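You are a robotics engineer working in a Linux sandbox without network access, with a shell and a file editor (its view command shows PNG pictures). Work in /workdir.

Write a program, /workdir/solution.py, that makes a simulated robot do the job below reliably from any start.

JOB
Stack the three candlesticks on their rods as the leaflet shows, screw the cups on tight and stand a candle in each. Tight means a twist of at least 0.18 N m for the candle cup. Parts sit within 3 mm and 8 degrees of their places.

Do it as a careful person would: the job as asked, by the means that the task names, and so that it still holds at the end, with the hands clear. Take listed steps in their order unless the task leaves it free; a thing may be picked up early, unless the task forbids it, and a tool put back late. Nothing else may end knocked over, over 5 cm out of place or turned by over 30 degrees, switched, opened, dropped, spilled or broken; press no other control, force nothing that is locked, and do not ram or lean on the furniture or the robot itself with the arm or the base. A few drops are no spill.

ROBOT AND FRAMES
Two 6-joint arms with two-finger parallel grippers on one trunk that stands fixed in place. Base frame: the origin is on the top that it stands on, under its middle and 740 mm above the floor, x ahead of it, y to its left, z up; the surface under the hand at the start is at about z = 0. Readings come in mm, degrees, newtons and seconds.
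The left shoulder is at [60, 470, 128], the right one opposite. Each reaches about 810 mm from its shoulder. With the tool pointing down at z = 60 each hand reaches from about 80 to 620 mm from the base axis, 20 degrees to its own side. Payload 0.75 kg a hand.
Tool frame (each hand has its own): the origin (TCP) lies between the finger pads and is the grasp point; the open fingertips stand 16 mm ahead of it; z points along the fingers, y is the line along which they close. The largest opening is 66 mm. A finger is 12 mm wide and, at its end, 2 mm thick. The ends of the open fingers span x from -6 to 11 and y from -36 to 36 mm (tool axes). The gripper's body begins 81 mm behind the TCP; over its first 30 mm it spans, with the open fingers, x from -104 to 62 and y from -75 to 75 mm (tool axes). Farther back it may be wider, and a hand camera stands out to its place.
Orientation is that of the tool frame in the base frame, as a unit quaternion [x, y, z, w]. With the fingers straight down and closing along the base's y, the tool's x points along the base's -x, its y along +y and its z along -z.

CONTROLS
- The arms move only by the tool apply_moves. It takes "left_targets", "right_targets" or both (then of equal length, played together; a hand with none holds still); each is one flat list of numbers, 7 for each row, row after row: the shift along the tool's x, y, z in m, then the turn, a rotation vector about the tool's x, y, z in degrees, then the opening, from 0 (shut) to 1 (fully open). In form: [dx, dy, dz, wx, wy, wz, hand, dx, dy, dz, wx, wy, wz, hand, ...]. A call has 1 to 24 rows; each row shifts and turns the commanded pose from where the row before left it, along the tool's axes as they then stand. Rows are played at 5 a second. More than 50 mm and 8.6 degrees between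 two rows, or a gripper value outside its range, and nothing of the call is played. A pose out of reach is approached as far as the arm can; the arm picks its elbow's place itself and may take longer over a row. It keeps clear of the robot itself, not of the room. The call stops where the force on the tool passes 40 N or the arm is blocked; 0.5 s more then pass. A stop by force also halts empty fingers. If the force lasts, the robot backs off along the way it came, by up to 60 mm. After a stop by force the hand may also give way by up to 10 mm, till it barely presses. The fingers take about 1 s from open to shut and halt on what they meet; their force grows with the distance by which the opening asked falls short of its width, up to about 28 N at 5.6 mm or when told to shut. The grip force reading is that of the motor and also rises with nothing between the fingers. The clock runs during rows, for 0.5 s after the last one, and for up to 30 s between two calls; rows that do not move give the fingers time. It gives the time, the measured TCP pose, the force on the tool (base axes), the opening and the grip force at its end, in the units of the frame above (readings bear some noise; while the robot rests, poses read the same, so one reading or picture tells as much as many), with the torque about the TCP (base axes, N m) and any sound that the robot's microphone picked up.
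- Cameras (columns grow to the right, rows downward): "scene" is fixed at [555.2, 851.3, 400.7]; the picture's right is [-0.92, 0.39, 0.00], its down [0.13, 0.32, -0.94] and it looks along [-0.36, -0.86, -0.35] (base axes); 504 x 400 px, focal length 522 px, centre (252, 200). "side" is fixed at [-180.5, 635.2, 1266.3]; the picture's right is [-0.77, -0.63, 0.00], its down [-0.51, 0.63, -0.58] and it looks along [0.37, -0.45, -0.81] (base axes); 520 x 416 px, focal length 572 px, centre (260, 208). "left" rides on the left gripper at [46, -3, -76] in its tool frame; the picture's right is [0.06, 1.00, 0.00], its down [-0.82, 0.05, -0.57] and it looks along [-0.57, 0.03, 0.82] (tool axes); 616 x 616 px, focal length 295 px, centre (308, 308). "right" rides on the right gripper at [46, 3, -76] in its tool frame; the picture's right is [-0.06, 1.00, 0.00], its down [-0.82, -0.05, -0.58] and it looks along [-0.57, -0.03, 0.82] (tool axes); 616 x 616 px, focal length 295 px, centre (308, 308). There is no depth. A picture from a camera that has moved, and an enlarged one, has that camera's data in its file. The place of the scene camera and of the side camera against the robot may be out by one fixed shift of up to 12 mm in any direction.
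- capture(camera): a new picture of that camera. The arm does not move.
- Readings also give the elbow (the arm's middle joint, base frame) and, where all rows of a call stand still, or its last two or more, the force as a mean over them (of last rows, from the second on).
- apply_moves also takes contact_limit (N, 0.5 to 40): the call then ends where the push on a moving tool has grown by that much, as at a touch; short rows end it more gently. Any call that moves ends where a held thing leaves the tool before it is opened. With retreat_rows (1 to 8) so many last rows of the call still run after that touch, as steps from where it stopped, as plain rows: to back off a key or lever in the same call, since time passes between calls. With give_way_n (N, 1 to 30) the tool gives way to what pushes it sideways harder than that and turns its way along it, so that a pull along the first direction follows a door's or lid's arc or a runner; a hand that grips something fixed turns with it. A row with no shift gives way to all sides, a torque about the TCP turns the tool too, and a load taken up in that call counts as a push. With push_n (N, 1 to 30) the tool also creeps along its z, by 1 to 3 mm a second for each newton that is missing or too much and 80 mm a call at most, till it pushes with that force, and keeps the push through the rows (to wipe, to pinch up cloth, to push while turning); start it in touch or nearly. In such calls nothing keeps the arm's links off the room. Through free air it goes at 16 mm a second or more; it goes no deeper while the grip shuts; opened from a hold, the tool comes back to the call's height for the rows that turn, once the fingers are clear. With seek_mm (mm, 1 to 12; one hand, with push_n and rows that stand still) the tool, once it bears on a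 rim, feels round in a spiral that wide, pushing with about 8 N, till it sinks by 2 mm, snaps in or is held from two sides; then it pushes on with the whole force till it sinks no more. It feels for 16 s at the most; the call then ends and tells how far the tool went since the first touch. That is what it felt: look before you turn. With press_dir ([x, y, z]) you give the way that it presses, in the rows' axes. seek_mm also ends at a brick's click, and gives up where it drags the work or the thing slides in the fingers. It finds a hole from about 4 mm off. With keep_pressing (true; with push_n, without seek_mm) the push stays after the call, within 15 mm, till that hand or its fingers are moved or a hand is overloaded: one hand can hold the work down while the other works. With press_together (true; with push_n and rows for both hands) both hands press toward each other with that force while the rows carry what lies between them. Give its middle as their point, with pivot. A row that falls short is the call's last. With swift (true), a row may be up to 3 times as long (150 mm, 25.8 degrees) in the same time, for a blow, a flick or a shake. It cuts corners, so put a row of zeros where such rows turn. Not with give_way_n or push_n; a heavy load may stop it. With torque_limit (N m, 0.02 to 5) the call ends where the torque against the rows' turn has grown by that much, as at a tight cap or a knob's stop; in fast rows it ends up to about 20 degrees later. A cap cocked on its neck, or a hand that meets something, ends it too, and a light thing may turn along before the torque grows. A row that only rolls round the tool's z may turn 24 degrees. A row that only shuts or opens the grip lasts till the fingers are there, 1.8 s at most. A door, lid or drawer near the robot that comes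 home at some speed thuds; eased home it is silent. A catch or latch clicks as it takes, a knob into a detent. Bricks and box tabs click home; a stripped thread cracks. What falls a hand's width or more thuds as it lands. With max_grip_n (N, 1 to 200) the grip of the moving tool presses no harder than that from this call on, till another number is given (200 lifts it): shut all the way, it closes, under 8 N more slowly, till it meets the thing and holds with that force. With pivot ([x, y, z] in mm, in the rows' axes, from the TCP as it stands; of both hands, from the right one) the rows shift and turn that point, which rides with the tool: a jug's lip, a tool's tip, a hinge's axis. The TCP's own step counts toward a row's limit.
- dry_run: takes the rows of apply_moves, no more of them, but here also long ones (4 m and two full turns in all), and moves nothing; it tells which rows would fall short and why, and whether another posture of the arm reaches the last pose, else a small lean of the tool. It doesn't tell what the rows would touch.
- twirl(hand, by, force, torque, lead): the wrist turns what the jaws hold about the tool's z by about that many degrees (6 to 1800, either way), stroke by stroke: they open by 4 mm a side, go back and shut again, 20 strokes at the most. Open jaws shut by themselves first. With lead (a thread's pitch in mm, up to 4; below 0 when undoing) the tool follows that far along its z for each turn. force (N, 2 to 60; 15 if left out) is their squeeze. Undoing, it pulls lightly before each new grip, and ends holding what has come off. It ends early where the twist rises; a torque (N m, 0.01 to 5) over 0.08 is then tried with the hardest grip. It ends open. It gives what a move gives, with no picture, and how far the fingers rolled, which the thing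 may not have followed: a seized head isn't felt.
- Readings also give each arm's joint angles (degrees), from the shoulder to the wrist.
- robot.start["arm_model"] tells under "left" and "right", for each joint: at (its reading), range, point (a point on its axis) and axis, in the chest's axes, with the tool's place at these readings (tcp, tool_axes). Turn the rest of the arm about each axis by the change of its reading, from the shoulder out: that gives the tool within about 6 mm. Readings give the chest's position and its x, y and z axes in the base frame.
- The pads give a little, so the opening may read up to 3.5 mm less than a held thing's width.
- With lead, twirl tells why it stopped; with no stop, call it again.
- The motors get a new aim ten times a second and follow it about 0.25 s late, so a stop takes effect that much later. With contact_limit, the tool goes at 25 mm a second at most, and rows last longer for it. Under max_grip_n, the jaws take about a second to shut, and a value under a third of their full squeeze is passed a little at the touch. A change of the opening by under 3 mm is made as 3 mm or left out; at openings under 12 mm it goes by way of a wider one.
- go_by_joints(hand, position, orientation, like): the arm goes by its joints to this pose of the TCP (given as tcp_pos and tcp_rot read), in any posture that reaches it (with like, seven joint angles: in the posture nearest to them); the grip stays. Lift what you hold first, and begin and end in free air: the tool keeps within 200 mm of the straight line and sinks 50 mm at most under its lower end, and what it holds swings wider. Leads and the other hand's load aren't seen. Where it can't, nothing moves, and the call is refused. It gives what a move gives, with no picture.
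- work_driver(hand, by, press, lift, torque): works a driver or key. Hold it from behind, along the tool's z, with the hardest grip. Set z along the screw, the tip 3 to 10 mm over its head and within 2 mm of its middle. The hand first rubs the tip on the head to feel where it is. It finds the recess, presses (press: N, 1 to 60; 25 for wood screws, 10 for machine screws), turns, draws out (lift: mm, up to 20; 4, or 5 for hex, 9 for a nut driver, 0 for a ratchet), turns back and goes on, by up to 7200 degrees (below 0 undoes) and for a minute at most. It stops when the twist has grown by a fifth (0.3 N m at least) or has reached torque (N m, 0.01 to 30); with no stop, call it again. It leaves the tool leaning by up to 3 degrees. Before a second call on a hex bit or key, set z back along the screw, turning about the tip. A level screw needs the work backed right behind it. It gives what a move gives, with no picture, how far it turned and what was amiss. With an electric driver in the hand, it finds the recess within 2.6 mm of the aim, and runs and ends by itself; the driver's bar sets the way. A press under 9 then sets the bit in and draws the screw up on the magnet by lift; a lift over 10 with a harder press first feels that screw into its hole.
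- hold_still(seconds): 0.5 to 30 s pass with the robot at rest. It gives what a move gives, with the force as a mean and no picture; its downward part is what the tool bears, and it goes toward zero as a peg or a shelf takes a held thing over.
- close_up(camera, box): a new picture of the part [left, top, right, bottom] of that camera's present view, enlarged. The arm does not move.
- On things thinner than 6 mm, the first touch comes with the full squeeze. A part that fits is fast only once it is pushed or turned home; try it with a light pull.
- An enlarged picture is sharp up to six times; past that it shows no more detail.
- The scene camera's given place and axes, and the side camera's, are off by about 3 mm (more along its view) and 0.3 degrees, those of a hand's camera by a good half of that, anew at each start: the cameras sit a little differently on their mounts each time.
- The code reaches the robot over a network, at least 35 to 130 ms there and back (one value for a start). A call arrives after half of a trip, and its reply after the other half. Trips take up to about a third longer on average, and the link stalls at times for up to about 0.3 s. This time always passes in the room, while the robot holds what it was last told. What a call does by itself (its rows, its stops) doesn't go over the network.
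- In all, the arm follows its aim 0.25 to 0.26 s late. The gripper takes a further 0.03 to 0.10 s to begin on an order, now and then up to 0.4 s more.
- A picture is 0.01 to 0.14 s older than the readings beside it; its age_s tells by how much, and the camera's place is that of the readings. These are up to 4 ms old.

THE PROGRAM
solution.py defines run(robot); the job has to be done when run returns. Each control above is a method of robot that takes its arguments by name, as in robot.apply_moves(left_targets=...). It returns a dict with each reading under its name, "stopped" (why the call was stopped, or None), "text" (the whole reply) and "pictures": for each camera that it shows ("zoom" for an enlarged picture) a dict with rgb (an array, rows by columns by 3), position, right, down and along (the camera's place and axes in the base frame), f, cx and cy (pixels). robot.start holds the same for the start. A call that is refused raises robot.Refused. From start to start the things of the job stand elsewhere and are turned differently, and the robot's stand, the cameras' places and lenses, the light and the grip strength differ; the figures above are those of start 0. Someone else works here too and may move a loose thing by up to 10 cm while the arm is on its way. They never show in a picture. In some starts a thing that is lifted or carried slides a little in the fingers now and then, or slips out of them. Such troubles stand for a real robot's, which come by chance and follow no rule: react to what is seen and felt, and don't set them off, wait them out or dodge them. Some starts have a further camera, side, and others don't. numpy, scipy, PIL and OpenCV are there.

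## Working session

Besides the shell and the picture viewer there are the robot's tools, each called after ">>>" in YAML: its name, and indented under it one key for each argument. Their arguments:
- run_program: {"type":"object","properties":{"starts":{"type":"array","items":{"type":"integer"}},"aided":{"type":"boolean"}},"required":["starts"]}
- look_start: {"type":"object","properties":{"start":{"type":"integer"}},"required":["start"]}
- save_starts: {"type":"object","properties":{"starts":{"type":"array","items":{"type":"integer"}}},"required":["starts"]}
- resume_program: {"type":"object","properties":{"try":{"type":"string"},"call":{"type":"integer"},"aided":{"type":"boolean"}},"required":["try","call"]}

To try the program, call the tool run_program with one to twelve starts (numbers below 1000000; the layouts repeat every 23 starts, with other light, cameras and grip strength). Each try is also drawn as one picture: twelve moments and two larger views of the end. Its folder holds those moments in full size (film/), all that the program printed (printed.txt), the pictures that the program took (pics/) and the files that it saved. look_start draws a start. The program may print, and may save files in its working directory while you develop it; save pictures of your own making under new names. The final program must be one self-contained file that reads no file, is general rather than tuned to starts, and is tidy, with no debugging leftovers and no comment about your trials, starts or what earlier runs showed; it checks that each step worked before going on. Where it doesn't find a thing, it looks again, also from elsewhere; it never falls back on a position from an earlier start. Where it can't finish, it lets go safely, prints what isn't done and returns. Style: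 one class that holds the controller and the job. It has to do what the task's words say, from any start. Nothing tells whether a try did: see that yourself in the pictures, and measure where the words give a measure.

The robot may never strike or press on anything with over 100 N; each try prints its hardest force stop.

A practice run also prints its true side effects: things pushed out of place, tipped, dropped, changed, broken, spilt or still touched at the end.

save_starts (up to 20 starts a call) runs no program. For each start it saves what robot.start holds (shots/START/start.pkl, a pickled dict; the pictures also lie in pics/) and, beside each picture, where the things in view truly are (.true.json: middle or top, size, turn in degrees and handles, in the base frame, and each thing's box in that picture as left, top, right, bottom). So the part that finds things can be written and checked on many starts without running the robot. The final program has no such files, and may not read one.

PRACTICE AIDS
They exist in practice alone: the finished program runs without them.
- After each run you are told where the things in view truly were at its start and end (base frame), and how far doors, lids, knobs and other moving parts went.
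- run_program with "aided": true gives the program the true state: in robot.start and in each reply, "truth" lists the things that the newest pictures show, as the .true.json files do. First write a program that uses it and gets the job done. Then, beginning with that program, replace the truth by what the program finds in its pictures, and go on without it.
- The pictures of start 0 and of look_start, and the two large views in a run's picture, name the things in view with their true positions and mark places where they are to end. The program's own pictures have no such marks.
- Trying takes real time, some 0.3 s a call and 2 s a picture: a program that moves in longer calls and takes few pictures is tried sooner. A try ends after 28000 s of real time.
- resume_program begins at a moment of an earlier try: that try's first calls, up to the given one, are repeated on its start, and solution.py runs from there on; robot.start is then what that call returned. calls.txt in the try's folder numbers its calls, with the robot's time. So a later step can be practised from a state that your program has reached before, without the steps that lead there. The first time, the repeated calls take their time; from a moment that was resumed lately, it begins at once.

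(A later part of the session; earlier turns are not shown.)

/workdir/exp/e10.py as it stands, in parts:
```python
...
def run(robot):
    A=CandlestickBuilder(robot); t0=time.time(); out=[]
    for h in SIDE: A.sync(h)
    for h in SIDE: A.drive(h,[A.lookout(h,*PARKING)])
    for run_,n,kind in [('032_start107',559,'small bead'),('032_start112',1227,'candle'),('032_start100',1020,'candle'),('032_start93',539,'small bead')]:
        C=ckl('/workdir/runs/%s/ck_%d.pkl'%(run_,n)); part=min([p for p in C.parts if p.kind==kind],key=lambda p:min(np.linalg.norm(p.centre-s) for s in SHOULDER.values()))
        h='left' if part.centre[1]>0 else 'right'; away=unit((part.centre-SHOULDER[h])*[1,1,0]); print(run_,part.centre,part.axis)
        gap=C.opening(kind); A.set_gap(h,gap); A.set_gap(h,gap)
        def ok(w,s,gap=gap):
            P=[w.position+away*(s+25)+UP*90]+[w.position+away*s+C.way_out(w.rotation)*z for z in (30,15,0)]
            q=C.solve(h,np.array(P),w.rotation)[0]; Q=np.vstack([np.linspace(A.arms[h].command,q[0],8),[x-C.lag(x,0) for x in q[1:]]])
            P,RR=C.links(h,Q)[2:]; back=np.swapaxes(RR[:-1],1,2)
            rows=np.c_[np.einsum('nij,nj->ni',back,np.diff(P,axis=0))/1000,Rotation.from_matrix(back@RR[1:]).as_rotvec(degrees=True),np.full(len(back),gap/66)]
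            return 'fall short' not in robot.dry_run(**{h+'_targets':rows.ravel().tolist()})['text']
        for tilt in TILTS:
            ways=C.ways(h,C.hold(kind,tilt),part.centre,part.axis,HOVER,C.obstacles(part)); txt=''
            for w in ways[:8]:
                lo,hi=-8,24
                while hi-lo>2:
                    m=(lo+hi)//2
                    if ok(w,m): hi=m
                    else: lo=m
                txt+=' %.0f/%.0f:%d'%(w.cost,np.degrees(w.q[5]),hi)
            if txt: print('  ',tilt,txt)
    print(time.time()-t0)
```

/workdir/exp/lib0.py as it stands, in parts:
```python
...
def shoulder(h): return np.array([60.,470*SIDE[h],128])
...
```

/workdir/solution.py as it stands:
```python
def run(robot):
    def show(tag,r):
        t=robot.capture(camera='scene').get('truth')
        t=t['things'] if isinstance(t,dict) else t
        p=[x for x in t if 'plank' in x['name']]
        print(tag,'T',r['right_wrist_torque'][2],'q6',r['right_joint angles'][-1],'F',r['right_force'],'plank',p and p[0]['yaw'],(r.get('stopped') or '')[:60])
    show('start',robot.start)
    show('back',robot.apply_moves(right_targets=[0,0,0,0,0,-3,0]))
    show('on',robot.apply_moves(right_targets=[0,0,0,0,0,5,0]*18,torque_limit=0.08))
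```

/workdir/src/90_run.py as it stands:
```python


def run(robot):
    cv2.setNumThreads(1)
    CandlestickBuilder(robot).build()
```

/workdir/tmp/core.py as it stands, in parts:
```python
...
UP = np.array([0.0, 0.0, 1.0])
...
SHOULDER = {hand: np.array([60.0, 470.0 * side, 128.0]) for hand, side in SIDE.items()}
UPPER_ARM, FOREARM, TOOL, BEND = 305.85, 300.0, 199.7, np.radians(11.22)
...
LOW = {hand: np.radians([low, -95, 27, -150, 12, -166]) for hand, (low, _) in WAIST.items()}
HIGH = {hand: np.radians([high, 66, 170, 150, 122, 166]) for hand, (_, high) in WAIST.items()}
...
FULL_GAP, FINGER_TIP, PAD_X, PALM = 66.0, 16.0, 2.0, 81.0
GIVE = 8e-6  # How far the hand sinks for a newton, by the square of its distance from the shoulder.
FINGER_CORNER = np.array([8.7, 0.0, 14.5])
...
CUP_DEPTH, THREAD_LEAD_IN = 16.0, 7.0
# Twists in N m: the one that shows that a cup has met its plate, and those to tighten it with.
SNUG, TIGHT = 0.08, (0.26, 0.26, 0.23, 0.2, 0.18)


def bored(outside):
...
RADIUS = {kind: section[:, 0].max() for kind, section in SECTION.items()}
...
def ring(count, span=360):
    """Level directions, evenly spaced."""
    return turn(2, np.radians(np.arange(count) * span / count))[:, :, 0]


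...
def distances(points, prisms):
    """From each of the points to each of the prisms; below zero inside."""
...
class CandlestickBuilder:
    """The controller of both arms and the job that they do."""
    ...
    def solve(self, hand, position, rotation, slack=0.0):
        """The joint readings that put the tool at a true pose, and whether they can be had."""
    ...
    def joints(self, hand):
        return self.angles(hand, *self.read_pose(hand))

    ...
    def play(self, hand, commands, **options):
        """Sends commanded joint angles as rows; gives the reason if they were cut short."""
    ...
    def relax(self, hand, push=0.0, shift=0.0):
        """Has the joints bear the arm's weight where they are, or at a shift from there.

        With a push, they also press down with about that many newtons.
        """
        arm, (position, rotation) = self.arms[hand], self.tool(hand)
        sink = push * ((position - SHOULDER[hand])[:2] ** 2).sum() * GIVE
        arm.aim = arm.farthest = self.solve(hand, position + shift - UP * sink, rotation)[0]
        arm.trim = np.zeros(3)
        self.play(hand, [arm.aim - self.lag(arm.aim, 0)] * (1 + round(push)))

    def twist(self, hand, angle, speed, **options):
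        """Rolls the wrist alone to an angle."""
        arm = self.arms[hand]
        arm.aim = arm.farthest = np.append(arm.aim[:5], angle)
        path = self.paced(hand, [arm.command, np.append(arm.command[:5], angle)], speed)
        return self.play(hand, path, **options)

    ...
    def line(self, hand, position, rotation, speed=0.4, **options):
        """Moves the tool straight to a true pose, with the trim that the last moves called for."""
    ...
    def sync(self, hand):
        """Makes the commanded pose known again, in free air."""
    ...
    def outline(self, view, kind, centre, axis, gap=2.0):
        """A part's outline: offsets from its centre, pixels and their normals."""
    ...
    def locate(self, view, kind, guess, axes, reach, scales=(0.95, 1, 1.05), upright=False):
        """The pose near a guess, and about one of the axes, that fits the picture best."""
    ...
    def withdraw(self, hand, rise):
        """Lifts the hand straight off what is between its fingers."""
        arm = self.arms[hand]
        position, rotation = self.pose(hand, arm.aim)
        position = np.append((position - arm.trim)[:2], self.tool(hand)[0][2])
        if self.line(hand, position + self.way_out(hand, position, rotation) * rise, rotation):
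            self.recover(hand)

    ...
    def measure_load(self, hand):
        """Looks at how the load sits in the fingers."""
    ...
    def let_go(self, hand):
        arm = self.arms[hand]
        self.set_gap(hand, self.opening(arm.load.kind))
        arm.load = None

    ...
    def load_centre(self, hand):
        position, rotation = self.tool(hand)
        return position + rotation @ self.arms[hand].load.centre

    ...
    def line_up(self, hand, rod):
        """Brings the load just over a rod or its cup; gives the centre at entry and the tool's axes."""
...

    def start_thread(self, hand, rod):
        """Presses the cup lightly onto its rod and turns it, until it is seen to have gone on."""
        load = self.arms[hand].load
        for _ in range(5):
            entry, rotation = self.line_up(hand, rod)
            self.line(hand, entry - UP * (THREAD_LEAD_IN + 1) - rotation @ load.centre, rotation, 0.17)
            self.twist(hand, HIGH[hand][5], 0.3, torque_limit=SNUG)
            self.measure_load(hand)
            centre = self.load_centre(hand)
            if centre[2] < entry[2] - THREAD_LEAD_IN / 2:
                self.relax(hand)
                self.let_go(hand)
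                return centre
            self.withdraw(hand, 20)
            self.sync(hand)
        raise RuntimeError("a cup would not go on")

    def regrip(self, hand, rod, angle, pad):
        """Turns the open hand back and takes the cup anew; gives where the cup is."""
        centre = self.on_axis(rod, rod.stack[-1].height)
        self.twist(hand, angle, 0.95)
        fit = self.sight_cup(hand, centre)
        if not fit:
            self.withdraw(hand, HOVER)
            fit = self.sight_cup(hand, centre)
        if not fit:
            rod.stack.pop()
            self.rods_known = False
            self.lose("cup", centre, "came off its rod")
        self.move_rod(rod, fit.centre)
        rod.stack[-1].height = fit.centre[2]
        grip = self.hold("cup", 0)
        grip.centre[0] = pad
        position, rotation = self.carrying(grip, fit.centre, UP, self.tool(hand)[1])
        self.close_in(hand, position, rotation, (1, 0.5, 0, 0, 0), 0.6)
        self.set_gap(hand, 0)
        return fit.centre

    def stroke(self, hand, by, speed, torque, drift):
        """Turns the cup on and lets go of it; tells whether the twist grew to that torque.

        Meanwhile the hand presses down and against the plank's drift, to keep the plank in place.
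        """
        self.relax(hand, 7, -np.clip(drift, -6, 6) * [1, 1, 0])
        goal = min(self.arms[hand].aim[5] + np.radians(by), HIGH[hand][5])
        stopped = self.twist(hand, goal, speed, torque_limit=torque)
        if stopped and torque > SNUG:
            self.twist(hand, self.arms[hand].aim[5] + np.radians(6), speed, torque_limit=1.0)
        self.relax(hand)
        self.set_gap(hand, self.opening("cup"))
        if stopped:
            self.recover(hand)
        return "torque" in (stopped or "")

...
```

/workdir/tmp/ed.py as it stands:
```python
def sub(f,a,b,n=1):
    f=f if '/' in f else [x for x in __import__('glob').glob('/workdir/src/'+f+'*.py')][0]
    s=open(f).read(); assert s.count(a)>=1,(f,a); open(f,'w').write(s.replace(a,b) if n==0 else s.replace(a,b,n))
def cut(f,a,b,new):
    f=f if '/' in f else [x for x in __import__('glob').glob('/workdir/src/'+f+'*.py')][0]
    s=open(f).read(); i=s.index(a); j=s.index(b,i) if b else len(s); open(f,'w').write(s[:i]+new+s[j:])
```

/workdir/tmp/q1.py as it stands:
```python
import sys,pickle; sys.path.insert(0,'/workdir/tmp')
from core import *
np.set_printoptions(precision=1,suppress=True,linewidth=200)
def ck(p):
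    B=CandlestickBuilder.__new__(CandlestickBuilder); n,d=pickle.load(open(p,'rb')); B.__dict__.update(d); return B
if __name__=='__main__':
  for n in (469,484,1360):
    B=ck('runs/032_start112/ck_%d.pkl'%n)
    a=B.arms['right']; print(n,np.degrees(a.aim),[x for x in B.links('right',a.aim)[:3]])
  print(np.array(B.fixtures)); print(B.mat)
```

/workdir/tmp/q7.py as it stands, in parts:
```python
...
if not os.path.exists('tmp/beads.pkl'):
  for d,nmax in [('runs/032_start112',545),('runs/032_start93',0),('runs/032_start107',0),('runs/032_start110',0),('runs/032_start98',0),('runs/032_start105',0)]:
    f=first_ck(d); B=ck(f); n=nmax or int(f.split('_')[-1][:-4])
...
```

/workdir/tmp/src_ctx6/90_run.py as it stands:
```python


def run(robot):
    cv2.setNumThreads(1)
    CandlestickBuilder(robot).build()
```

View /workdir/tmp/m.png

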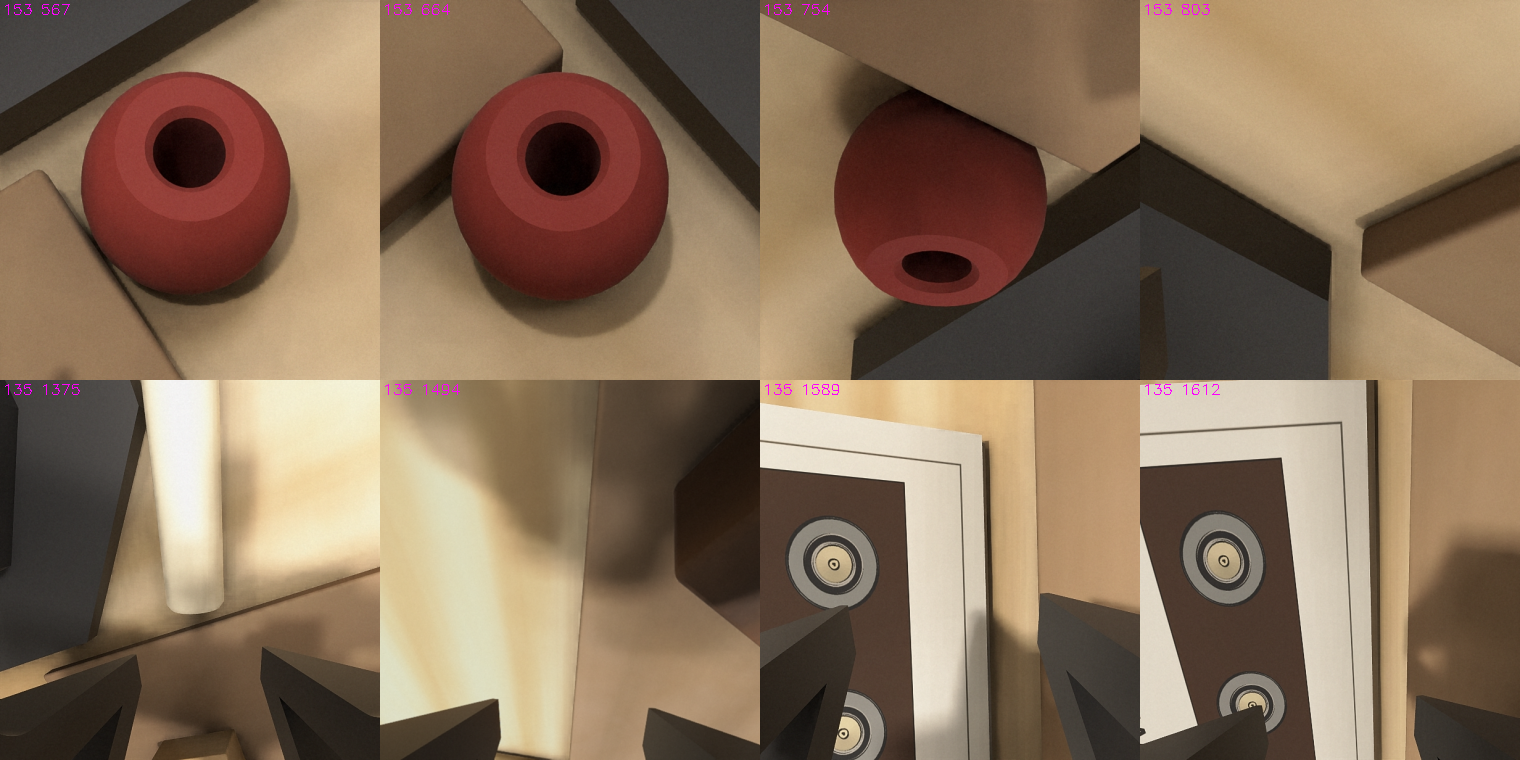

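```bash
cd /workdir; rm -rf tmp/src_ctx7; cp -r src tmp/src_ctx7; cat tmp/ed.py; cat exp/e12.py; cat tools/build.py; ls runs/036_start130; head -c 1500 runs/036_start130/printed.txt; for s in 120 135 152 153; do ls runs/037_start$s | grep ck_ | sort -t_ -k2 -n | head -3 | tr '\n' ' '; echo; done
```

```text
def sub(f,a,b,n=1):
    f=f if '/' in f else [x for x in __import__('glob').glob('/workdir/src/'+f+'*.py')][0]
    s=open(f).read(); assert s.count(a)>=1,(f,a); open(f,'w').write(s.replace(a,b) if n==0 else s.replace(a,b,n))
def cut(f,a,b,new):
    f=f if '/' in f else [x for x in __import__('glob').glob('/workdir/src/'+f+'*.py')][0]
    s=open(f).read(); i=s.index(a); j=s.index(b,i) if b else len(s); open(f,'w').write(s[:i]+new+s[j:])
def run(robot):
    A=CandlestickBuilder(robot); t0=time.time(); F=open('log.txt','w',buffering=1); out=[]
    for h in SIDE: A.sync(h)
    for h in SIDE: A.drive(h,[A.lookout(h,*PARKING)])
    h='left'; S=SHOULDER[h]*[1,1,0]
    def ok(p,R,away,gap):
        P=np.array([p+away*50+UP*110,p+away*25+UP*20,p+away*6,p])
        q=A.angles(h,P,np.array([R]*4)); Q=np.vstack([np.linspace(A.arms[h].command,q[0],8),q[1:]])
        P,RR=A.links(h,Q)[2:]; back=np.swapaxes(RR[:-1],1,2)
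        rows=np.c_[np.einsum('nij,nj->ni',back,np.diff(P,axis=0))/1000,Rotation.from_matrix(back@RR[1:]).as_rotvec(degrees=True),np.full(len(back),gap/66)]
        t=robot.dry_run(**{h+'_targets':rows.ravel().tolist()})['text']
        return 'fall short' not in t,t
    def edge(az,z,tilt,head,flip,gap,roll=0):
        away=turn(2,np.radians(az))[:,0]
        R=facing_down(az+head,-tilt)@turn(2,np.radians(180*flip+roll-2*flip))
        lo,hi=95,175
        while hi-lo>0.7:
            m=(lo+hi)/2
            if ok(S+away*m+UP*z,R,away,gap)[0]: hi=m
            else: lo=m
        out.append((az,z,tilt,head,flip,gap,roll,hi)); return hi
    def row(tag,vals): F.write(str(tag)+' '+' '.join('%.0f'%v for v in vals)+'\n')
    for gap in (42,0,66):
        A.set_gap(h,gap); A.set_gap(h,gap)
        for flip in (0,1):
            row(('gap',gap,'flip',flip,'tilts 0,15,30,40,50,60,75'),[edge(-9,16,t,0,flip,gap) for t in (0,15,30,40,50,60,75)])
    gap=42; A.set_gap(h,gap); A.set_gap(h,gap)
    for t in (30,45):
        row(('tilt',t,'z 6,16,26,36,50,70,90'),[edge(-9,z,t,0,0,gap) for z in (6,16,26,36,50,70,90)])
        row(('tilt',t,'head -45..45'),[edge(-9,16,t,hd,0,gap) for hd in range(-45,46,15)])
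        row(('tilt',t,'az -60..60'),[edge(az,16,t,0,0,gap) for az in range(-60,61,15)])
        row(('tilt',t,'roll -45..45'),[edge(-9,16,t,0,0,gap,r) for r in range(-45,46,15)])
    F.write(ok(S+[110,0,16],facing_down(0,-45),np.array([1.,0,0]),42)[1]+'\n')
    pickle.dump(out,open('probe.pkl','wb')); print(time.time()-t0)
import glob,sys
parts=sorted(glob.glob('/workdir/src/[0-8]*.py'))
src=''.join(open(p).read() for p in parts)
open('/workdir/tmp/core.py','w').write(src)
if len(sys.argv)>1:
    tail=open('/workdir/src/90_run.py').read() if sys.argv[1]=='final' else '\n\n'+open('/workdir/exp/dev.py').read()+open(sys.argv[1]).read()
    open('/workdir/solution.py','w').write(src+tail)
    compile(src+tail,'solution.py','exec')
print(len(src.splitlines()),'lines')
calls.txt
film
film.png
log.txt
pics
printed.txt
probe.pkl
solution.py
119.11034917831421
ck_305.pkl ck_325.pkl ck_348.pkl 
ck_337.pkl ck_357.pkl ck_381.pkl 
ck_299.pkl ck_320.pkl ck_344.pkl 
ck_310.pkl ck_331.pkl ck_355.pkl 
```

```bash
cd /workdir; cat runs/036_start130/log.txt; python3 - <<'E'
import sys; sys.path.insert(0,'tmp')
from ed import *
sub('10',"GIVE = 8e-6  # How far the hand sinks for a newton, by the square of its distance from the shoulder.","GIVE = 5.7e-6  # How far the shoulder and the elbow give under a load of 1 N mm.")
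cut('25',"        sink = push * (","        arm.trim = np.zeros(3)\n        self.play(hand, [arm.aim - self.lag",'''        q = self.solve(hand, position + shift, rotation)[0]
        reach = np.linalg.norm((position - SHOULDER[hand])[:2])
        levers = np.array([0, reach, reach - UPPER_ARM * np.sin(q[1] + BEND), 0, 0, 0])
        arm.aim = arm.farthest = q + push * levers * GIVE
''')
cut('60',"    def start_thread","    def regrip",'''    def start_thread(self, hand, rod):
        """Presses the cup lightly onto its rod and turns it, until it is seen to have gone on."""
        load = self.arms[hand].load
        for _ in range(5):
            entry, rotation = self.line_up(hand, rod)
            self.line(hand, entry - UP * (THREAD_LEAD_IN + 1) - rotation @ load.centre, rotation, 0.17)
            self.relax(hand, PRESS)
            angle = self.joints(hand)[5]
            self.twist(hand, HIGH[hand][5], 0.3, torque_limit=SNUG)
            self.measure_load(hand)
            centre = self.load_centre(hand)
            self.relax(hand)
            if centre[2] < entry[2] - THREAD_LEAD_IN / 2:
                self.let_go(hand)
                return centre
            self.twist(hand, max(angle - 1, LOW[hand][5]), 0.5)  # Frees it, had it just caught.
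            self.withdraw(hand, 20)
            self.sync(hand)
        raise RuntimeError("a cup would not go on")

''')
sub('60',"self.relax(hand, 7, -np.clip","self.relax(hand, PRESS, -np.clip")
sub('10',"SNUG, TIGHT = 0.08, (0.26, 0.26, 0.23, 0.2, 0.18)\n","SNUG, TIGHT = 0.08, (0.26, 0.26, 0.23, 0.2, 0.18)\nPRESS = 7  # The newtons with which the hand keeps the plank down while it turns a cup.\n")
E
python3 tools/build.py; python3 - <<'E'
import sys; sys.path.insert(0,'/workdir/tmp')
from q1 import *
import glob,re
for d in sorted(glob.glob('/workdir/runs/03[247]_start*')):
    cks=sorted(glob.glob(d+'/ck_*.pkl'),key=lambda f:int(re.findall(r'\d+',f)[-1]))
    if not cks: continue
    B=ck(cks[0]); s=int(d.split('start')[1])
    for p in B.parts:
        r=min(np.linalg.norm((p.centre-S)[:2]) for S in SHOULDER.values())
        e=distances(p.centre*[1,1,0],B.mat+[0,0,900,0,0,0,0,0])[0]
        if r<200 or 0<e<RADIUS[p.kind]+12: print('L%d'%(s%23),s,p.kind,p.centre,p.axis,'r %.0f edge %.0f'%(r,e))
E
```

```text
('gap', 42, 'flip', 0, 'tilts 0,15,30,40,50,60,75') 138 124 116 114 111 116 118
('gap', 42, 'flip', 1, 'tilts 0,15,30,40,50,60,75') 175 175 175 175 175 175 175
('gap', 0, 'flip', 0, 'tilts 0,15,30,40,50,60,75') 138 124 116 113 111 113 114
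('gap', 0, 'flip', 1, 'tilts 0,15,30,40,50,60,75') 175 175 175 175 175 175 175
('gap', 66, 'flip', 0, 'tilts 0,15,30,40,50,60,75') 136 121 114 112 109 115 116
('gap', 66, 'flip', 1, 'tilts 0,15,30,40,50,60,75') 175 175 175 175 175 175 175
('tilt', 30, 'z 6,16,26,36,50,70,90') 113 116 120 123 127 127 127
('tilt', 30, 'head -45..45') 143 133 124 116 119 128 138
('tilt', 30, 'az -60..60') 119 118 118 117 115 119 118 119 118
('tilt', 30, 'roll -45..45') 128 124 119 116 124 131 138
('tilt', 45, 'z 6,16,26,36,50,70,90') 104 111 118 126 128 128 126
('tilt', 45, 'head -45..45') 139 129 120 111 115 123 129
('tilt', 45, 'az -60..60') 116 119 113 113 111 114 114 119 114
('tilt', 45, 'roll -45..45') 124 121 116 111 121 128 135
left hand would fall short: row 10 (row 10: the arm would meet the robot's body; short by 3.0 mm and 0.0 degrees; no clear posture reaches the last pose from here; it does with the tool turned by [0.0, 15.0, 0.0] degrees about the base axes)
1925 lines
L8 100 cup [385.1 385.9  25.1] [0. 0. 1.] r 336 edge 2
L8 100 foot [155.2 199.5  17.7] [-0.2 -0.   1. ] r 287 edge 14
L8 100 spool [ 197.3 -493.9   26. ] [0. 0. 1.] r 139 edge -22
L8 100 foot [154.5 321.9  17.1] [-0.2 -0.   1. ] r 176 edge 14
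L8 100 candle [ 119.7 -338.    13.9] [-1. -0.  0.] r 145 edge 49
L11 103 disc [157.8 232.1  11.9] [-0.3  0.   0.9] r 257 edge 12
L11 103 disc [ 188.4 -375.4   14.9] [0. 0. 1.] r 160 edge -27
L11 103 foot [150.5 106.9  18.8] [-0.2  0.   1. ] r 374 edge 17
L11 103 disc [183.2 360.   14.9] [0. 0. 1.] r 165 edge -12
L11 103 candle [ 151.2 -305.4   40. ] [0. 0. 1.] r 188 edge 11
L11 103 cup [ 206.2 -560.7   21.1] [ 0.1  1.  -0. ] r 172 edge 44
L13 105 plate [190.  385.   13.9] [0. 0. 1.] r 155 edge -1
L13 105 small bead [244.3 415.7  13.7] [-0.7 -0.6  0.3] r 192 edge 29
L13 105 candle [ 198.  -565.6   14.7] [ 0. -1.  0.] r 168 edge 52
L15 107 disc [165.3 228.2  11.6] [-0.3 -0.   0.9] r 264 edge 11
L15 107 small bead [189.6 449.2  10.4] [0. 0. 1.] r 131 edge 15
L15 107 candle [ 248.2 -522.6   10.4] [-0. -1.  0.] r 195 edge 56
L15 107 large bead [ 202.1 -385.3   24.9] [0. 0. 1.] r 165 edge -26
L18 110 plate [218.  391.3  10.9] [-0.   0.3  1. ] r 177 edge 13
L18 110 cup [ 190.3 -362.    25.5] [0. 0. 1.] r 169 edge -22
L18 110 candle [ 203.  -503.9   49. ] [0. 0. 1.] r 147 edge -17
L20 112 small bead [202.8 384.9  19.4] [0. 0. 1.] r 166 edge -34
L20 112 foot [296.9 445.3  17.7] [-0.   0.3  1. ] r 238 edge 12
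L20 112 candle [ 122.9 -359.8    9. ] [ 1.  -0.3 -0. ] r 127 edge 46
L1 93 large bead [156.  -25.4  16.2] [-0.2 -0.   1. ] r 455 edge 18
L1 93 disc [165.9 190.2  12.2] [-0.4  0.   0.9] r 299 edge 8
L1 93 disc [ 351.3 -523.2   12.8] [-0.  -0.4  0.9] r 296 edge 7
L1 93 small bead [215.7 399.4  12. ] [-0.1  1.   0.3] r 171 edge 16
L1 93 large bead [304.5 402.1  16.9] [-0.   0.2  1. ] r 254 edge 18
L1 93 cup [ 277.6 -534.5   20.1] [-0.1 -0.3  0.9] r 227 edge 18
L5 97 spool [ 381.7 -476.3   22. ] [-0.  -0.4  0.9] r 322 edge 15
L5 97 disc [180.7 411.6  14.9] [0. 0. 1.] r 134 edge -7
L5 97 foot [ 283.3 -475.9   16.9] [-0.  -0.3  1. ] r 223 edge 15
L6 98 disc [158.5 -91.   11. ] [-0.3 -0.   1. ] r 392 edge 16
L6 98 disc [183.6 337.9  15. ] [0. 0. 1.] r 181 edge -12
L6 98 cup [ 193.  -452.8   25.6] [0. 0. 1.] r 134 edge -16
L6 98 candle [ 118.5 -317.3   10.4] [-1. -0.  0.] r 163 edge 57
L6 98 large bead [ 234.  -530.5   17.7] [ 0.1 -0.2  1. ] r 184 edge 16
L2 117 disc [192.8 380.9  14.9] [0. 0. 1.] r 160 edge -3
L2 117 disc [ 189.6 -397.6   15.1] [0. 0. 1.] r 148 edge -23
L2 117 spool [ 151.2 -204.3   20.2] [-0.3  0.   0.9] r 281 edge 15
L2 117 candle [ 199.3 -498.7   49. ] [0. 0. 1.] r 142 edge -18
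L2 117 large bead [149.  300.5  17.7] [-0.2 -0.1  1. ] r 191 edge 17
L3 118 disc [427.1 388.7  13.6] [0.  0.4 0.9] r 376 edge 5
L3 118 candle [ 203.2 -439.9   49. ] [0. 0. 1.] r 146 edge -29
L3 118 disc [ 166.6 -299.1   12.4] [-0.4 -0.   0.9] r 201 edge 7
L3 118 candle [ 351.  -529.4   40. ] [0. 0. 1.] r 297 edge 13
L4 119 candle [ 176.9 -225.5   49.1] [0. 0. 1.] r 271 edge 0
L4 119 cup [372.4 384.1  25.6] [0. 0. 1.] r 324 edge 3
L4 119 foot [534.5 201.4  18.5] [ 0.3 -0.   0.9] r 545 edge 4
L4 119 cup [ 302.1 -532.2   17.1] [0. 0. 1.] r 250 edge 14
L4 119 foot [ 378.9 -526.8   17.5] [-0.  -0.3  1. ] r 324 edge 8
L4 119 disc [165.5 318.3  12.1] [-0.3 -0.   1. ] r 185 edge 15
L7 122 spool [ 187.2 -403.    26.1] [0. 0. 1.] r 144 edge -14
L7 122 disc [162.4 344.7   9.9] [-0.3  0.   1. ] r 162 edge 16
L9 124 large bead [158.5 -14.   15.9] [0. 0. 1.] r 466 edge 18
L9 124 plate [269.5 389.1  10.5] [0.  0.3 1. ] r 225 edge 7
L9 124 candle [ 201.4 -469.6   48.9] [0. 0. 1.] r 141 edge -28
L9 124 disc [169.8 -96.6  12.1] [-0.4  0.   0.9] r 389 edge 6
L9 124 plate [ 359.9 -530.9    9.8] [-0.  -0.3  1. ] r 306 edge 12
L10 125 disc [376.7 376.6  10.9] [-0.   0.3  1. ] r 330 edge 18
L10 125 spool [ 174.6 -339.1   26. ] [0. 0. 1.] r 174 edge -6
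L12 127 plate [339.2 397.7  10.1] [-0.   0.3  1. ] r 288 edge 12
L12 127 large bead [158.7 363.   16.5] [0. 0. 1.] r 146 edge 5
L12 127 foot [242.4 392.3  18.4] [-0.   0.3  0.9] r 198 edge 7
L12 127 foot [ 211.9 -514.9   21.1] [0. 0. 1.] r 158 edge -0
L14 129 small bead [227.  389.6  19.5] [0. 0. 1.] r 185 edge -43
L14 129 candle [ 278.7 -483.    39.9] [0. 0. 1.] r 219 edge 15
L14 129 disc [ 167.8 -313.5   14.2] [-0.4  0.   0.9] r 190 edge 4
L14 129 disc [160.8 310.5  12.8] [-0.3 -0.   1. ] r 189 edge 15
L14 129 candle [ 227.3 -520.3   10.2] [-0. -1.  0.] r 175 edge 53
L15 130 small bead [191.1 448.1  10.4] [0. 0. 1.] r 133 edge 14
L15 130 disc [166.3 227.   11.2] [-0.3 -0.   0.9] r 265 edge 10
L15 130 large bead [ 201.8 -386.1   25. ] [0. 0. 1.] r 165 edge -26
L15 130 candle [ 247.6 -522.6   10.2] [-0. -1.  0.] r 195 edge 56
L15 130 candle [538.7 -93.4  14.1] [-0. -1. -0.] r 609 edge 12
L16 131 spool [ 222.2 -398.8   26. ] [0. 0. 1.] r 177 edge -54
L16 131 large bead [154.3 208.4  16.1] [-0.1  0.   1. ] r 278 edge 18
L16 131 candle [ 194.6 -479.9   48.9] [0. 0. 1.] r 135 edge -27
L16 131 foot [230.3 403.4  16.5] [-0.   0.2  1. ] r 183 edge 19
L5 120 spool [ 382.3 -475.5   22.5] [-0.  -0.4  0.9] r 322 edge 14
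L5 120 disc [179.6 412.5  15. ] [0. 0. 1.] r 133 edge -6
L5 120 foot [ 283.7 -475.7   17.6] [-0.  -0.3  1. ] r 224 edge 14
L11 126 disc [157.6 231.4  12. ] [-0.3  0.   0.9] r 258 edge 12
L11 126 disc [ 188.3 -376.3   15. ] [0. 0. 1.] r 159 edge -27
L11 126 foot [150.  106.2  18.1] [-0.2  0.   1. ] r 375 edge 18
L11 126 disc [183.  359.6  15. ] [0. 0. 1.] r 165 edge -12
L11 126 candle [ 150.7 -305.7   40.1] [0. 0. 1.] r 188 edge 11
L11 126 cup [ 209.1 -562.6   15.1] [-0.1 -1.   0. ] r 175 edge 44
L17 132 disc [526.1 211.   12.8] [0.4 0.  0.9] r 533 edge 5
L17 132 plate [161.3 191.1  10.8] [-0.3 -0.   1. ] r 297 edge 10
L17 132 cup [ 191.5 -455.5   26. ] [0. 0. 1.] r 132 edge -20
L17 132 foot [ 156.5 -359.4   18.2] [-0.2  0.   1. ] r 147 edge 15
L19 134 small bead [368.1 399.3  10.5] [0. 0. 1.] r 316 edge 20
L19 134 plate [164.5 265.6  12.1] [-0.3 -0.   1. ] r 230 edge 11
L19 134 candle [ 255.6 -490.2   49.1] [0. 0. 1.] r 197 edge -30
L19 134 foot [ 205.8 -381.5   20.9] [0. 0. 1.] r 171 edge -35
L20 135 small bead [203.5 384.   19.4] [0. 0. 1.] r 167 edge -35
L20 135 foot [297.3 444.1  17.8] [-0.   0.3  1. ] r 239 edge 10
L20 135 candle [ 138.5 -351.3   24.8] [ 1.  -0.3  0. ] r 142 edge 30
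L21 136 foot [ 182.1 -352.    21.1] [0. 0. 1.] r 170 edge -6
L21 136 large bead [ 371.1 -530.7   16.1] [ 0.  -0.1  1. ] r 317 edge 17
L21 136 candle [ 217.9 -561.7    9. ] [-0. -1. -0.] r 183 edge 48
L22 137 plate [520.3 277.6  13.9] [0.4 0.  0.9] r 499 edge 1
L22 137 disc [203.1 409.7  15.1] [0. 0. 1.] r 155 edge -25
L22 137 large bead [176.9 338.6  25. ] [0. 0. 1.] r 176 edge -8
L22 137 foot [154.7 112.7  16.6] [-0.2 -0.   1. ] r 370 edge 16
L12 150 plate [340.4 398.   11.3] [-0.   0.3  1. ] r 289 edge 14
L12 150 foot [243.2 392.6  18.5] [-0.   0.3  0.9] r 199 edge 9
L12 150 foot [ 210.9 -513.9   21.1] [0. 0. 1.] r 157 edge -2
L12 150 large bead [162.3 363.4  16.1] [0. 0. 1.] r 148 edge 6
L14 152 small bead [226.6 390.1  19.4] [0. 0. 1.] r 185 edge -44
L14 152 disc [ 168.7 -312.1   13.2] [-0.4  0.   0.9] r 192 edge 5
L14 152 candle [ 279.9 -482.2   40. ] [0. 0. 1.] r 220 edge 16
L14 152 candle [ 228.2 -518.3    9.9] [-0. -1.  0.] r 175 edge 52
L14 152 disc [160.2 310.1  11.9] [-0.3 -0.   1. ] r 189 edge 14
L15 153 disc [166.1 227.3  11.7] [-0.3 -0.   0.9] r 265 edge 12
L15 153 small bead [191.2 449.1  10.4] [0. 0. 1.] r 133 edge 14
L15 153 large bead [ 201.4 -386.1   24.9] [0. 0. 1.] r 164 edge -28
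L15 153 candle [ 246.9 -523.3   11.2] [-0. -1.  0.] r 194 edge 58
```

```bash
cd /workdir; awk '/MOVE candle/{f=1} f' runs/032_start112/log.txt | cut -c1-150 | head -30; grep -n "adopt candle" runs/032_start112/log.txt runs/037_start135/log.txt runs/037_start136/log.txt runs/034_start130/log.txt | cut -c1-190; awk '/MOVE candle/{f=1} f' runs/037_start136/log.txt | grep "MOVE\|pick\|SETB\|adopt\|set_down" | cut -c1-150; cat > tmp/at.py <<'E'
# zoom pictures of a run that look at a point
import sys,glob,os,json,cv2,numpy as np
d='runs/'+sys.argv[1]; p=np.array(eval(sys.argv[2]),float); ims=[]
for f in sorted(glob.glob(d+'/pics/*zoom.png'),key=lambda f:int(os.path.basename(f).split('_')[0])):
    j=json.load(open(f[:-4]+'.json')); s=np.array([j['right'],j['down'],j['along']])@(p-j['position']); im=None
    u=s[:2]/s[2]*j['f']+[j['cx'],j['cy']]
    if s[2]>0 and (abs(u-308)<170).all():
        im=cv2.resize(cv2.imread(f),(300,300),interpolation=cv2.INTER_AREA); cv2.putText(im,os.path.basename(f)[:-9],(2,14),0,.5,(255,0,255),1); ims.append(im)
ims=ims[:12]; ims+=[ims[0]*0]*(-len(ims)%6); cv2.imwrite('tmp/m.png',np.vstack([np.hstack(ims[i:i+6]) for i in range(0,len(ims),6)]))
E
python3 tmp/at.py 037_start135 121,-359,11
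```

```text
1128 MOVE candle t=2081 real=3491 cpu=157
1128 pick right candle [ 289.3 -219.8   49. ] [0. 0. 1.] tilt 20
1129 TEXT right joints allow a turn about the tool's z of: [200.0, -140.0]
1129 TEXT hardest press of base, trunk or arm so far: 41 N
1129 TEXT stops so far: 2, the hardest at 41 N
1130   inspect candle OK sc 0.56 col 0.34 at [ 290.4 -221.3   47.8] d [ 1.1 -1.5 -1.2] tilt 0.7
1131 TEXT right joints allow a turn about the tool's z of: [210.0, -140.0]
1131 TEXT hardest press of base, trunk or arm so far: 41 N
1131 TEXT stops so far: 2, the hardest at 41 N
1132 TEXT right joints allow a turn about the tool's z of: [210.0, -140.0]
1132 TEXT hardest press of base, trunk or arm so far: 41 N
1132 TEXT stops so far: 2, the hardest at 41 N
1133 TEXT right joints allow a turn about the tool's z of: [210.0, -140.0]
1133 TEXT hardest press of base, trunk or arm so far: 41 N
1133 TEXT stops so far: 2, the hardest at 41 N
1134 TEXT right joints allow a turn about the tool's z of: [210.0, -140.0]
1134 TEXT hardest press of base, trunk or arm so far: 41 N
1134 TEXT stops so far: 2, the hardest at 41 N
1135 TEXT right joints allow a turn about the tool's z of: [200.0, -140.0]
1135 TEXT hardest press of base, trunk or arm so far: 41 N
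1135 TEXT stops so far: 2, the hardest at 41 N
1136   inspect candle OK sc 0.43 col 0.45 at [ 289.  -222.    97.4] d [-0.5 -0.5  0.7] tilt 1.6
1136   load [ 8.8  0.2 27.3] t 19.0 y -1.2
1136   gap 20.50
1137 TEXT right joints allow a turn about the tool's z of: [190.0, -150.0]
1137 TEXT hardest press of base, trunk or arm so far: 41 N
1137 TEXT stops so far: 2, the hardest at 41 N
1138   inspect candle OK sc 0.43 col 0.58 at [ 298.6 -107.8  209. ] d [ 0.   0.1 -0.1] tilt 0.7
1138   load [ 8.8  0.2 27.3] t 19.0 y -1.1
1139   inspect cup OK sc 0.43 col 0.85 at [ 285.4 -123.8  136.5] d [0.6 0.8 1. ] tilt 0.0
runs/032_start112/log.txt:50:242   adopt candle [ 289.6 -218.9   47.7] [0. 0. 1.] 1.58 [0.51, 0.54, 0.54, 0.46, 0.49]
runs/032_start112/log.txt:55:242   adopt candle [ 275.  -515.8   10.3] [-0. -1.  0.] 0.92 [0.53, 0.57, 0.51]
runs/032_start112/log.txt:58:242   adopt candle [ 125.1 -360.1    9. ] [ 1.  -0.3 -0. ] 0.50 [0.42, 0.35, 0.45]
runs/032_start112/log.txt:2189:1162   adopt candle [ 430. -100.   20.] [-0. -1.  0.]  
runs/032_start112/log.txt:2250:1182   adopt candle [220.  20.  49.] [0. 0. 1.]  
runs/032_start112/log.txt:2494:1329   adopt candle [ 164.3 -235.9   21.4] [0. 1. 0.]  0.29
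runs/032_start112/log.txt:2757:1491   adopt candle [ 420. -150.   20.] [ 0.7 -0.7  0. ]  
runs/032_start112/log.txt:2815:1510   adopt candle [220.  20.  49.] [0. 0. 1.]  
runs/032_start112/log.txt:2834:1517   adopt candle [186.2  11.4  20.9] [0.9 0.5 0. ]  0.57
runs/032_start112/log.txt:2880:1532   adopt candle [220. 230.  49.] [0. 0. 1.]  
runs/037_start135/log.txt:11:266   adopt candle [ 289.7 -219.    48.3] [0. 0. 1.] 1.63 [0.52, 0.54, 0.54, 0.49, 0.5]
runs/037_start135/log.txt:17:266   adopt candle [ 275.  -516.    10.9] [-0. -1. -0.] 0.92 [0.54, 0.56, 0.5]
runs/037_start135/log.txt:42:337   adopt candle [ 138.5 -351.3   24.8] [ 1.  -0.3  0. ]  0.39
runs/037_start135/log.txt:398:1197   adopt candle [ 220. -250.   49.] [0. 0. 1.]  
runs/037_start135/log.txt:431:1311   adopt candle [440. -80.  20.] [-0. -1.  0.]  
runs/037_start135/log.txt:439:1327   adopt candle [ 444.8 -101.5   19.5] [-0.1 -1.   0. ]  0.59
runs/037_start135/log.txt:449:1342   adopt candle [220. 180.  49.] [0. 0. 1.]  
runs/037_start135/log.txt:478:1490   adopt candle [ 166.5 -146.4   24. ] [-0.  1. -0.]  0.28
runs/037_start135/log.txt:490:1585   adopt candle [ 530.2 -159.1   30.6] [-0.1  1.   0.1]  0.47
runs/037_start135/log.txt:514:1668   adopt candle [ 275.7 -327.6   19.2] [-1.  -0.2  0. ]  0.57
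runs/037_start135/log.txt:524:1683   adopt candle [ 380. -160.   49.] [0. 0. 1.]  
runs/037_start136/log.txt:11:260   adopt candle [ 305.  -411.2   50.3] [0. 0. 1.] 1.58 [0.48, 0.51, 0.51, 0.5, 0.56]
runs/037_start136/log.txt:19:260   adopt candle [ 538.8 -184.3   22. ] [ 0. -1. -0.] 0.58 [0.46, 0.46, 0.45]
runs/037_start136/log.txt:20:260   adopt candle [ 218.3 -561.2   11.3] [-0. -1. -0.] 0.53 [0.48, 0.49]
runs/037_start136/log.txt:323:946   adopt candle [ 450. -150.   20.] [-0. -1.  0.]  
runs/037_start136/log.txt:334:963   adopt candle [ 130. -260.   40.] [0. 0. 1.]  
runs/037_start136/log.txt:353:1004   adopt candle [309.4 607.3  16.8] [ 0. -1. -0.]  0.39
runs/037_start136/log.txt:362:1077   adopt candle [ 160.7 -201.2   38. ] [0. 0. 1.]  0.49
runs/034_start130/log.txt:11:253   adopt candle [ 497.8 -228.2   50.3] [0. 0. 1.] 1.52 [0.44, 0.47, 0.44, 0.44, 0.42, 0.45, 0.48]
runs/034_start130/log.txt:19:253   adopt candle [ 249.  -521.9   10.6] [-0. -1.  0.] 0.77 [0.5, 0.48, 0.5]
runs/034_start130/log.txt:43:341   adopt candle [538.7 -93.4  14.1] [-0. -1. -0.]  0.38
912 MOVE candle t=1356 real=1861 cpu=91
912 pick right candle [ 304.8 -411.1   49.1] [0. 0. 1.] tilt 10
932 MOVE candle t=1385 real=1891 cpu=91
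932 pick right candle [ 217.9 -561.7    9. ] [-0. -1. -0.] tilt -90
940 set_down right [ 450. -150.   20.] [-0. -1.  0.]
946   adopt candle [ 450. -150.   20.] [-0. -1.  0.]  
948 MOVE candle t=1412 real=1915 cpu=95
948 pick right candle [ 454.6 -149.5   21.2] [ 0. -1.  0.] tilt -50
956 set_down right [ 130. -260.   40.] [0. 0. 1.]
963   adopt candle [ 130. -260.   40.] [0. 0. 1.]  
965 MOVE candle t=1440 real=1939 cpu=96
965 pick right candle [ 129.6 -259.    38. ] [0. 0. 1.] tilt 20
986 MOVE candle t=1472 real=1975 cpu=97
986 SETBACK move_one a candle is out of reach
986 MOVE candle t=1472 real=1978 cpu=100
986 SETBACK move_one a candle is out of reach
1004   adopt candle [309.4 607.3  16.8] [ 0. -1. -0.]  0.39
1004 MOVE candle t=1497 real=2006 cpu=107
1004 pick left candle [309.4 607.3  16.8] [ 0. -1. -0.] tilt 50
1011 SETBACK lose a candle was not where it had been
1077   adopt candle [ 160.7 -201.2   38. ] [0. 0. 1.]  0.49
1077 MOVE candle t=1618 real=2110 cpu=124
1077 pick right candle [ 160.7 -201.2   38. ] [0. 0. 1.] tilt 20
```

View /workdir/tmp/m.png

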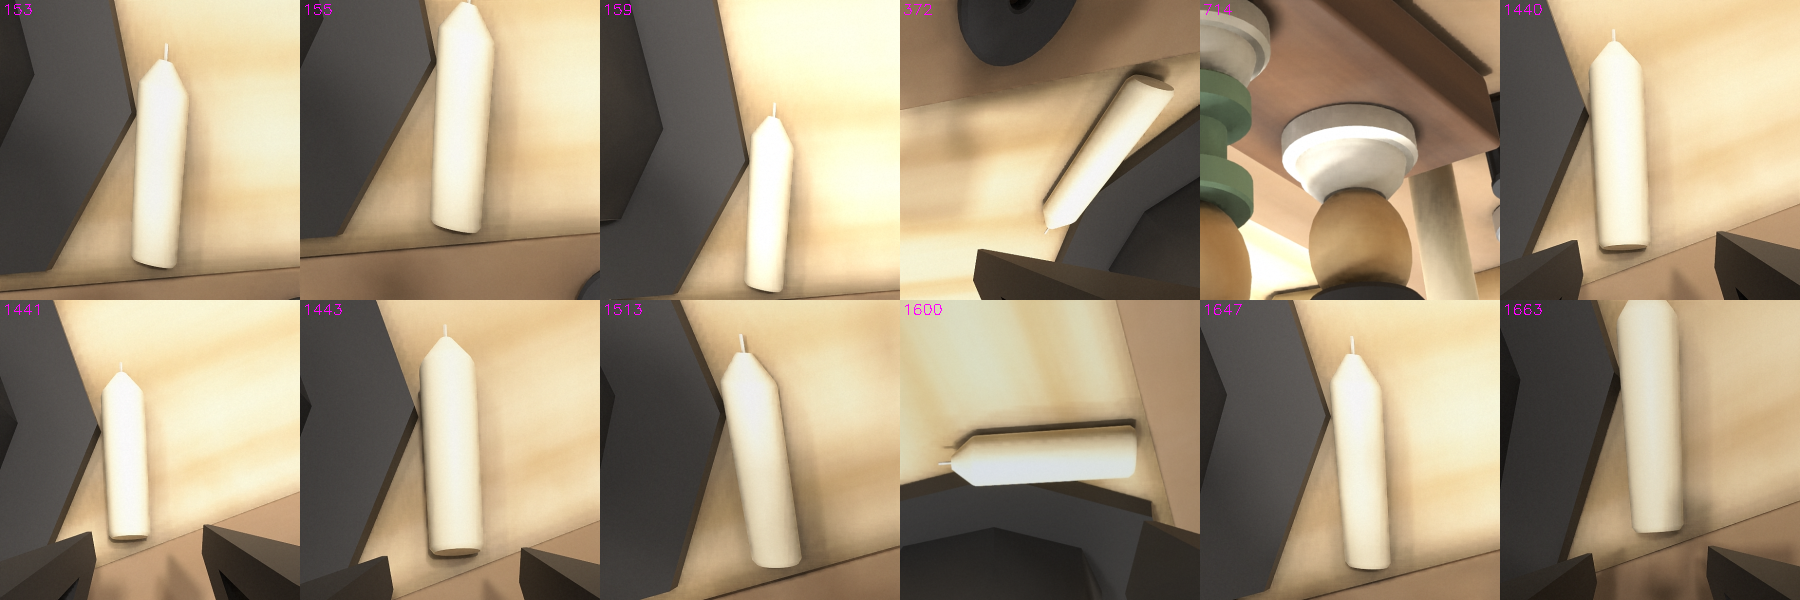

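```bash
cd /workdir; export OMP_NUM_THREADS=1; cat > tmp/cand.py <<'E'
import sys; sys.path.insert(0,'/workdir/tmp')
from q1 import *
import glob,os,json,re
TRUE=[('037_start135',(121,-359,11),(-1,.3,0)),('032_start112',(121,-359,11),(-1,.3,0)),('037_start135',(275,-516,11),(0,-1,0)),('037_start136',(218,-561,11),(0,-1,0)),
 ('032_start100',(120,-338,11),(-1,0,0)),('032_start98',(118,-317,11),(-1,0,0)),('032_start105',(198,-565,11),(0,-1,0)),('037_start153',(247,-523,11),(0,-1,0)),('037_start152',(228,-519,11),(0,-1,0))]
FALSE=[('037_start136',(538,-184,22)),('034_start130',(538,-93,14)),('037_start135',(535,-145,22)),('037_start135',(166,-146,24)),('032_start112',(164,-236,21)),('037_start136',(309,607,17))]
def views(name,p,n=8):
    d='/workdir/runs/'+name; out=[]
    for f in sorted(glob.glob(d+'/pics/*zoom.png'),key=lambda f:int(os.path.basename(f).split('_')[0])):
        j=json.load(open(f[:-4]+'.json')); A=np.array([j['right'],j['down'],j['along']]); e=np.array(j['position']); s=A@(np.array(p)-e)
        u=s[:2]/s[2]*j['f']+[j['cx'],j['cy']]
        if s[2]>0 and (abs(u-308)<130).all() and 90<616/j['f']*s[2]<190:
            l,_,r=np.linalg.svd(A)
            v=Record(hand='right' if p[1]<0 else 'left',rgb=cv2.imread(f)[:,:,::-1].copy(),f=j['f'],middle=np.array([j['cx'],j['cy']]),eye=e,axes=l@r,name=name[-3:]+':'+os.path.basename(f)[:-9])
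            ray=CandlestickBuilder.ray(v,np.array([308.,308])); v.guess=e+ray*s[2]; out.append(v)
    return out[:n]
def first(name): return ck(sorted(glob.glob('/workdir/runs/'+name+'/ck_*.pkl'),key=lambda f:int(re.findall(r'\d+',f)[-1]))[0])
def tile(B,v,s,txt):
    im=v.rgb.copy(); px=B.outline(v,s.kind,s.centre,s.axis,3)[1]
    for p in px: cv2.circle(im,tuple(int(x) for x in p),4,(0,80,255),-1)
    im=cv2.resize(im,(190,190),interpolation=cv2.INTER_AREA)
    for i,t in enumerate(txt): cv2.putText(im,t,(2,12+14*i),0,.42,(255,0,255),1,cv2.LINE_AA)
    return im[:,:,::-1]
if __name__=='__main__':
    ims=[]
    for name,p,*a in TRUE+FALSE:
        B=first(name)
        for v in views(name,p,7 if a and p[0]==121 else 4):
            s=B.locate(v,'candle',v.guess,ring(45),12,(0.97,1.02))
            ok='F' if not a else '+' if s.axis@a[0]>.8 else '-' if s.axis@a[0]<-.8 else '?'
            ims.append(tile(B,v,s,[v.name+' '+ok,'%.2f c%.2f e%.2f'%(s.score,s.colour,getattr(s,'ends',0))]))
    ims+=[ims[0]*0]*(-len(ims)%10); cv2.imwrite('/workdir/tmp/m.png',np.vstack([np.hstack(ims[i:i+10]) for i in range(0,len(ims),10)]))
E
time python3 tmp/cand.py
```

```text
real	0m9.700s
user	0m7.305s
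sys	0m0.468s
```

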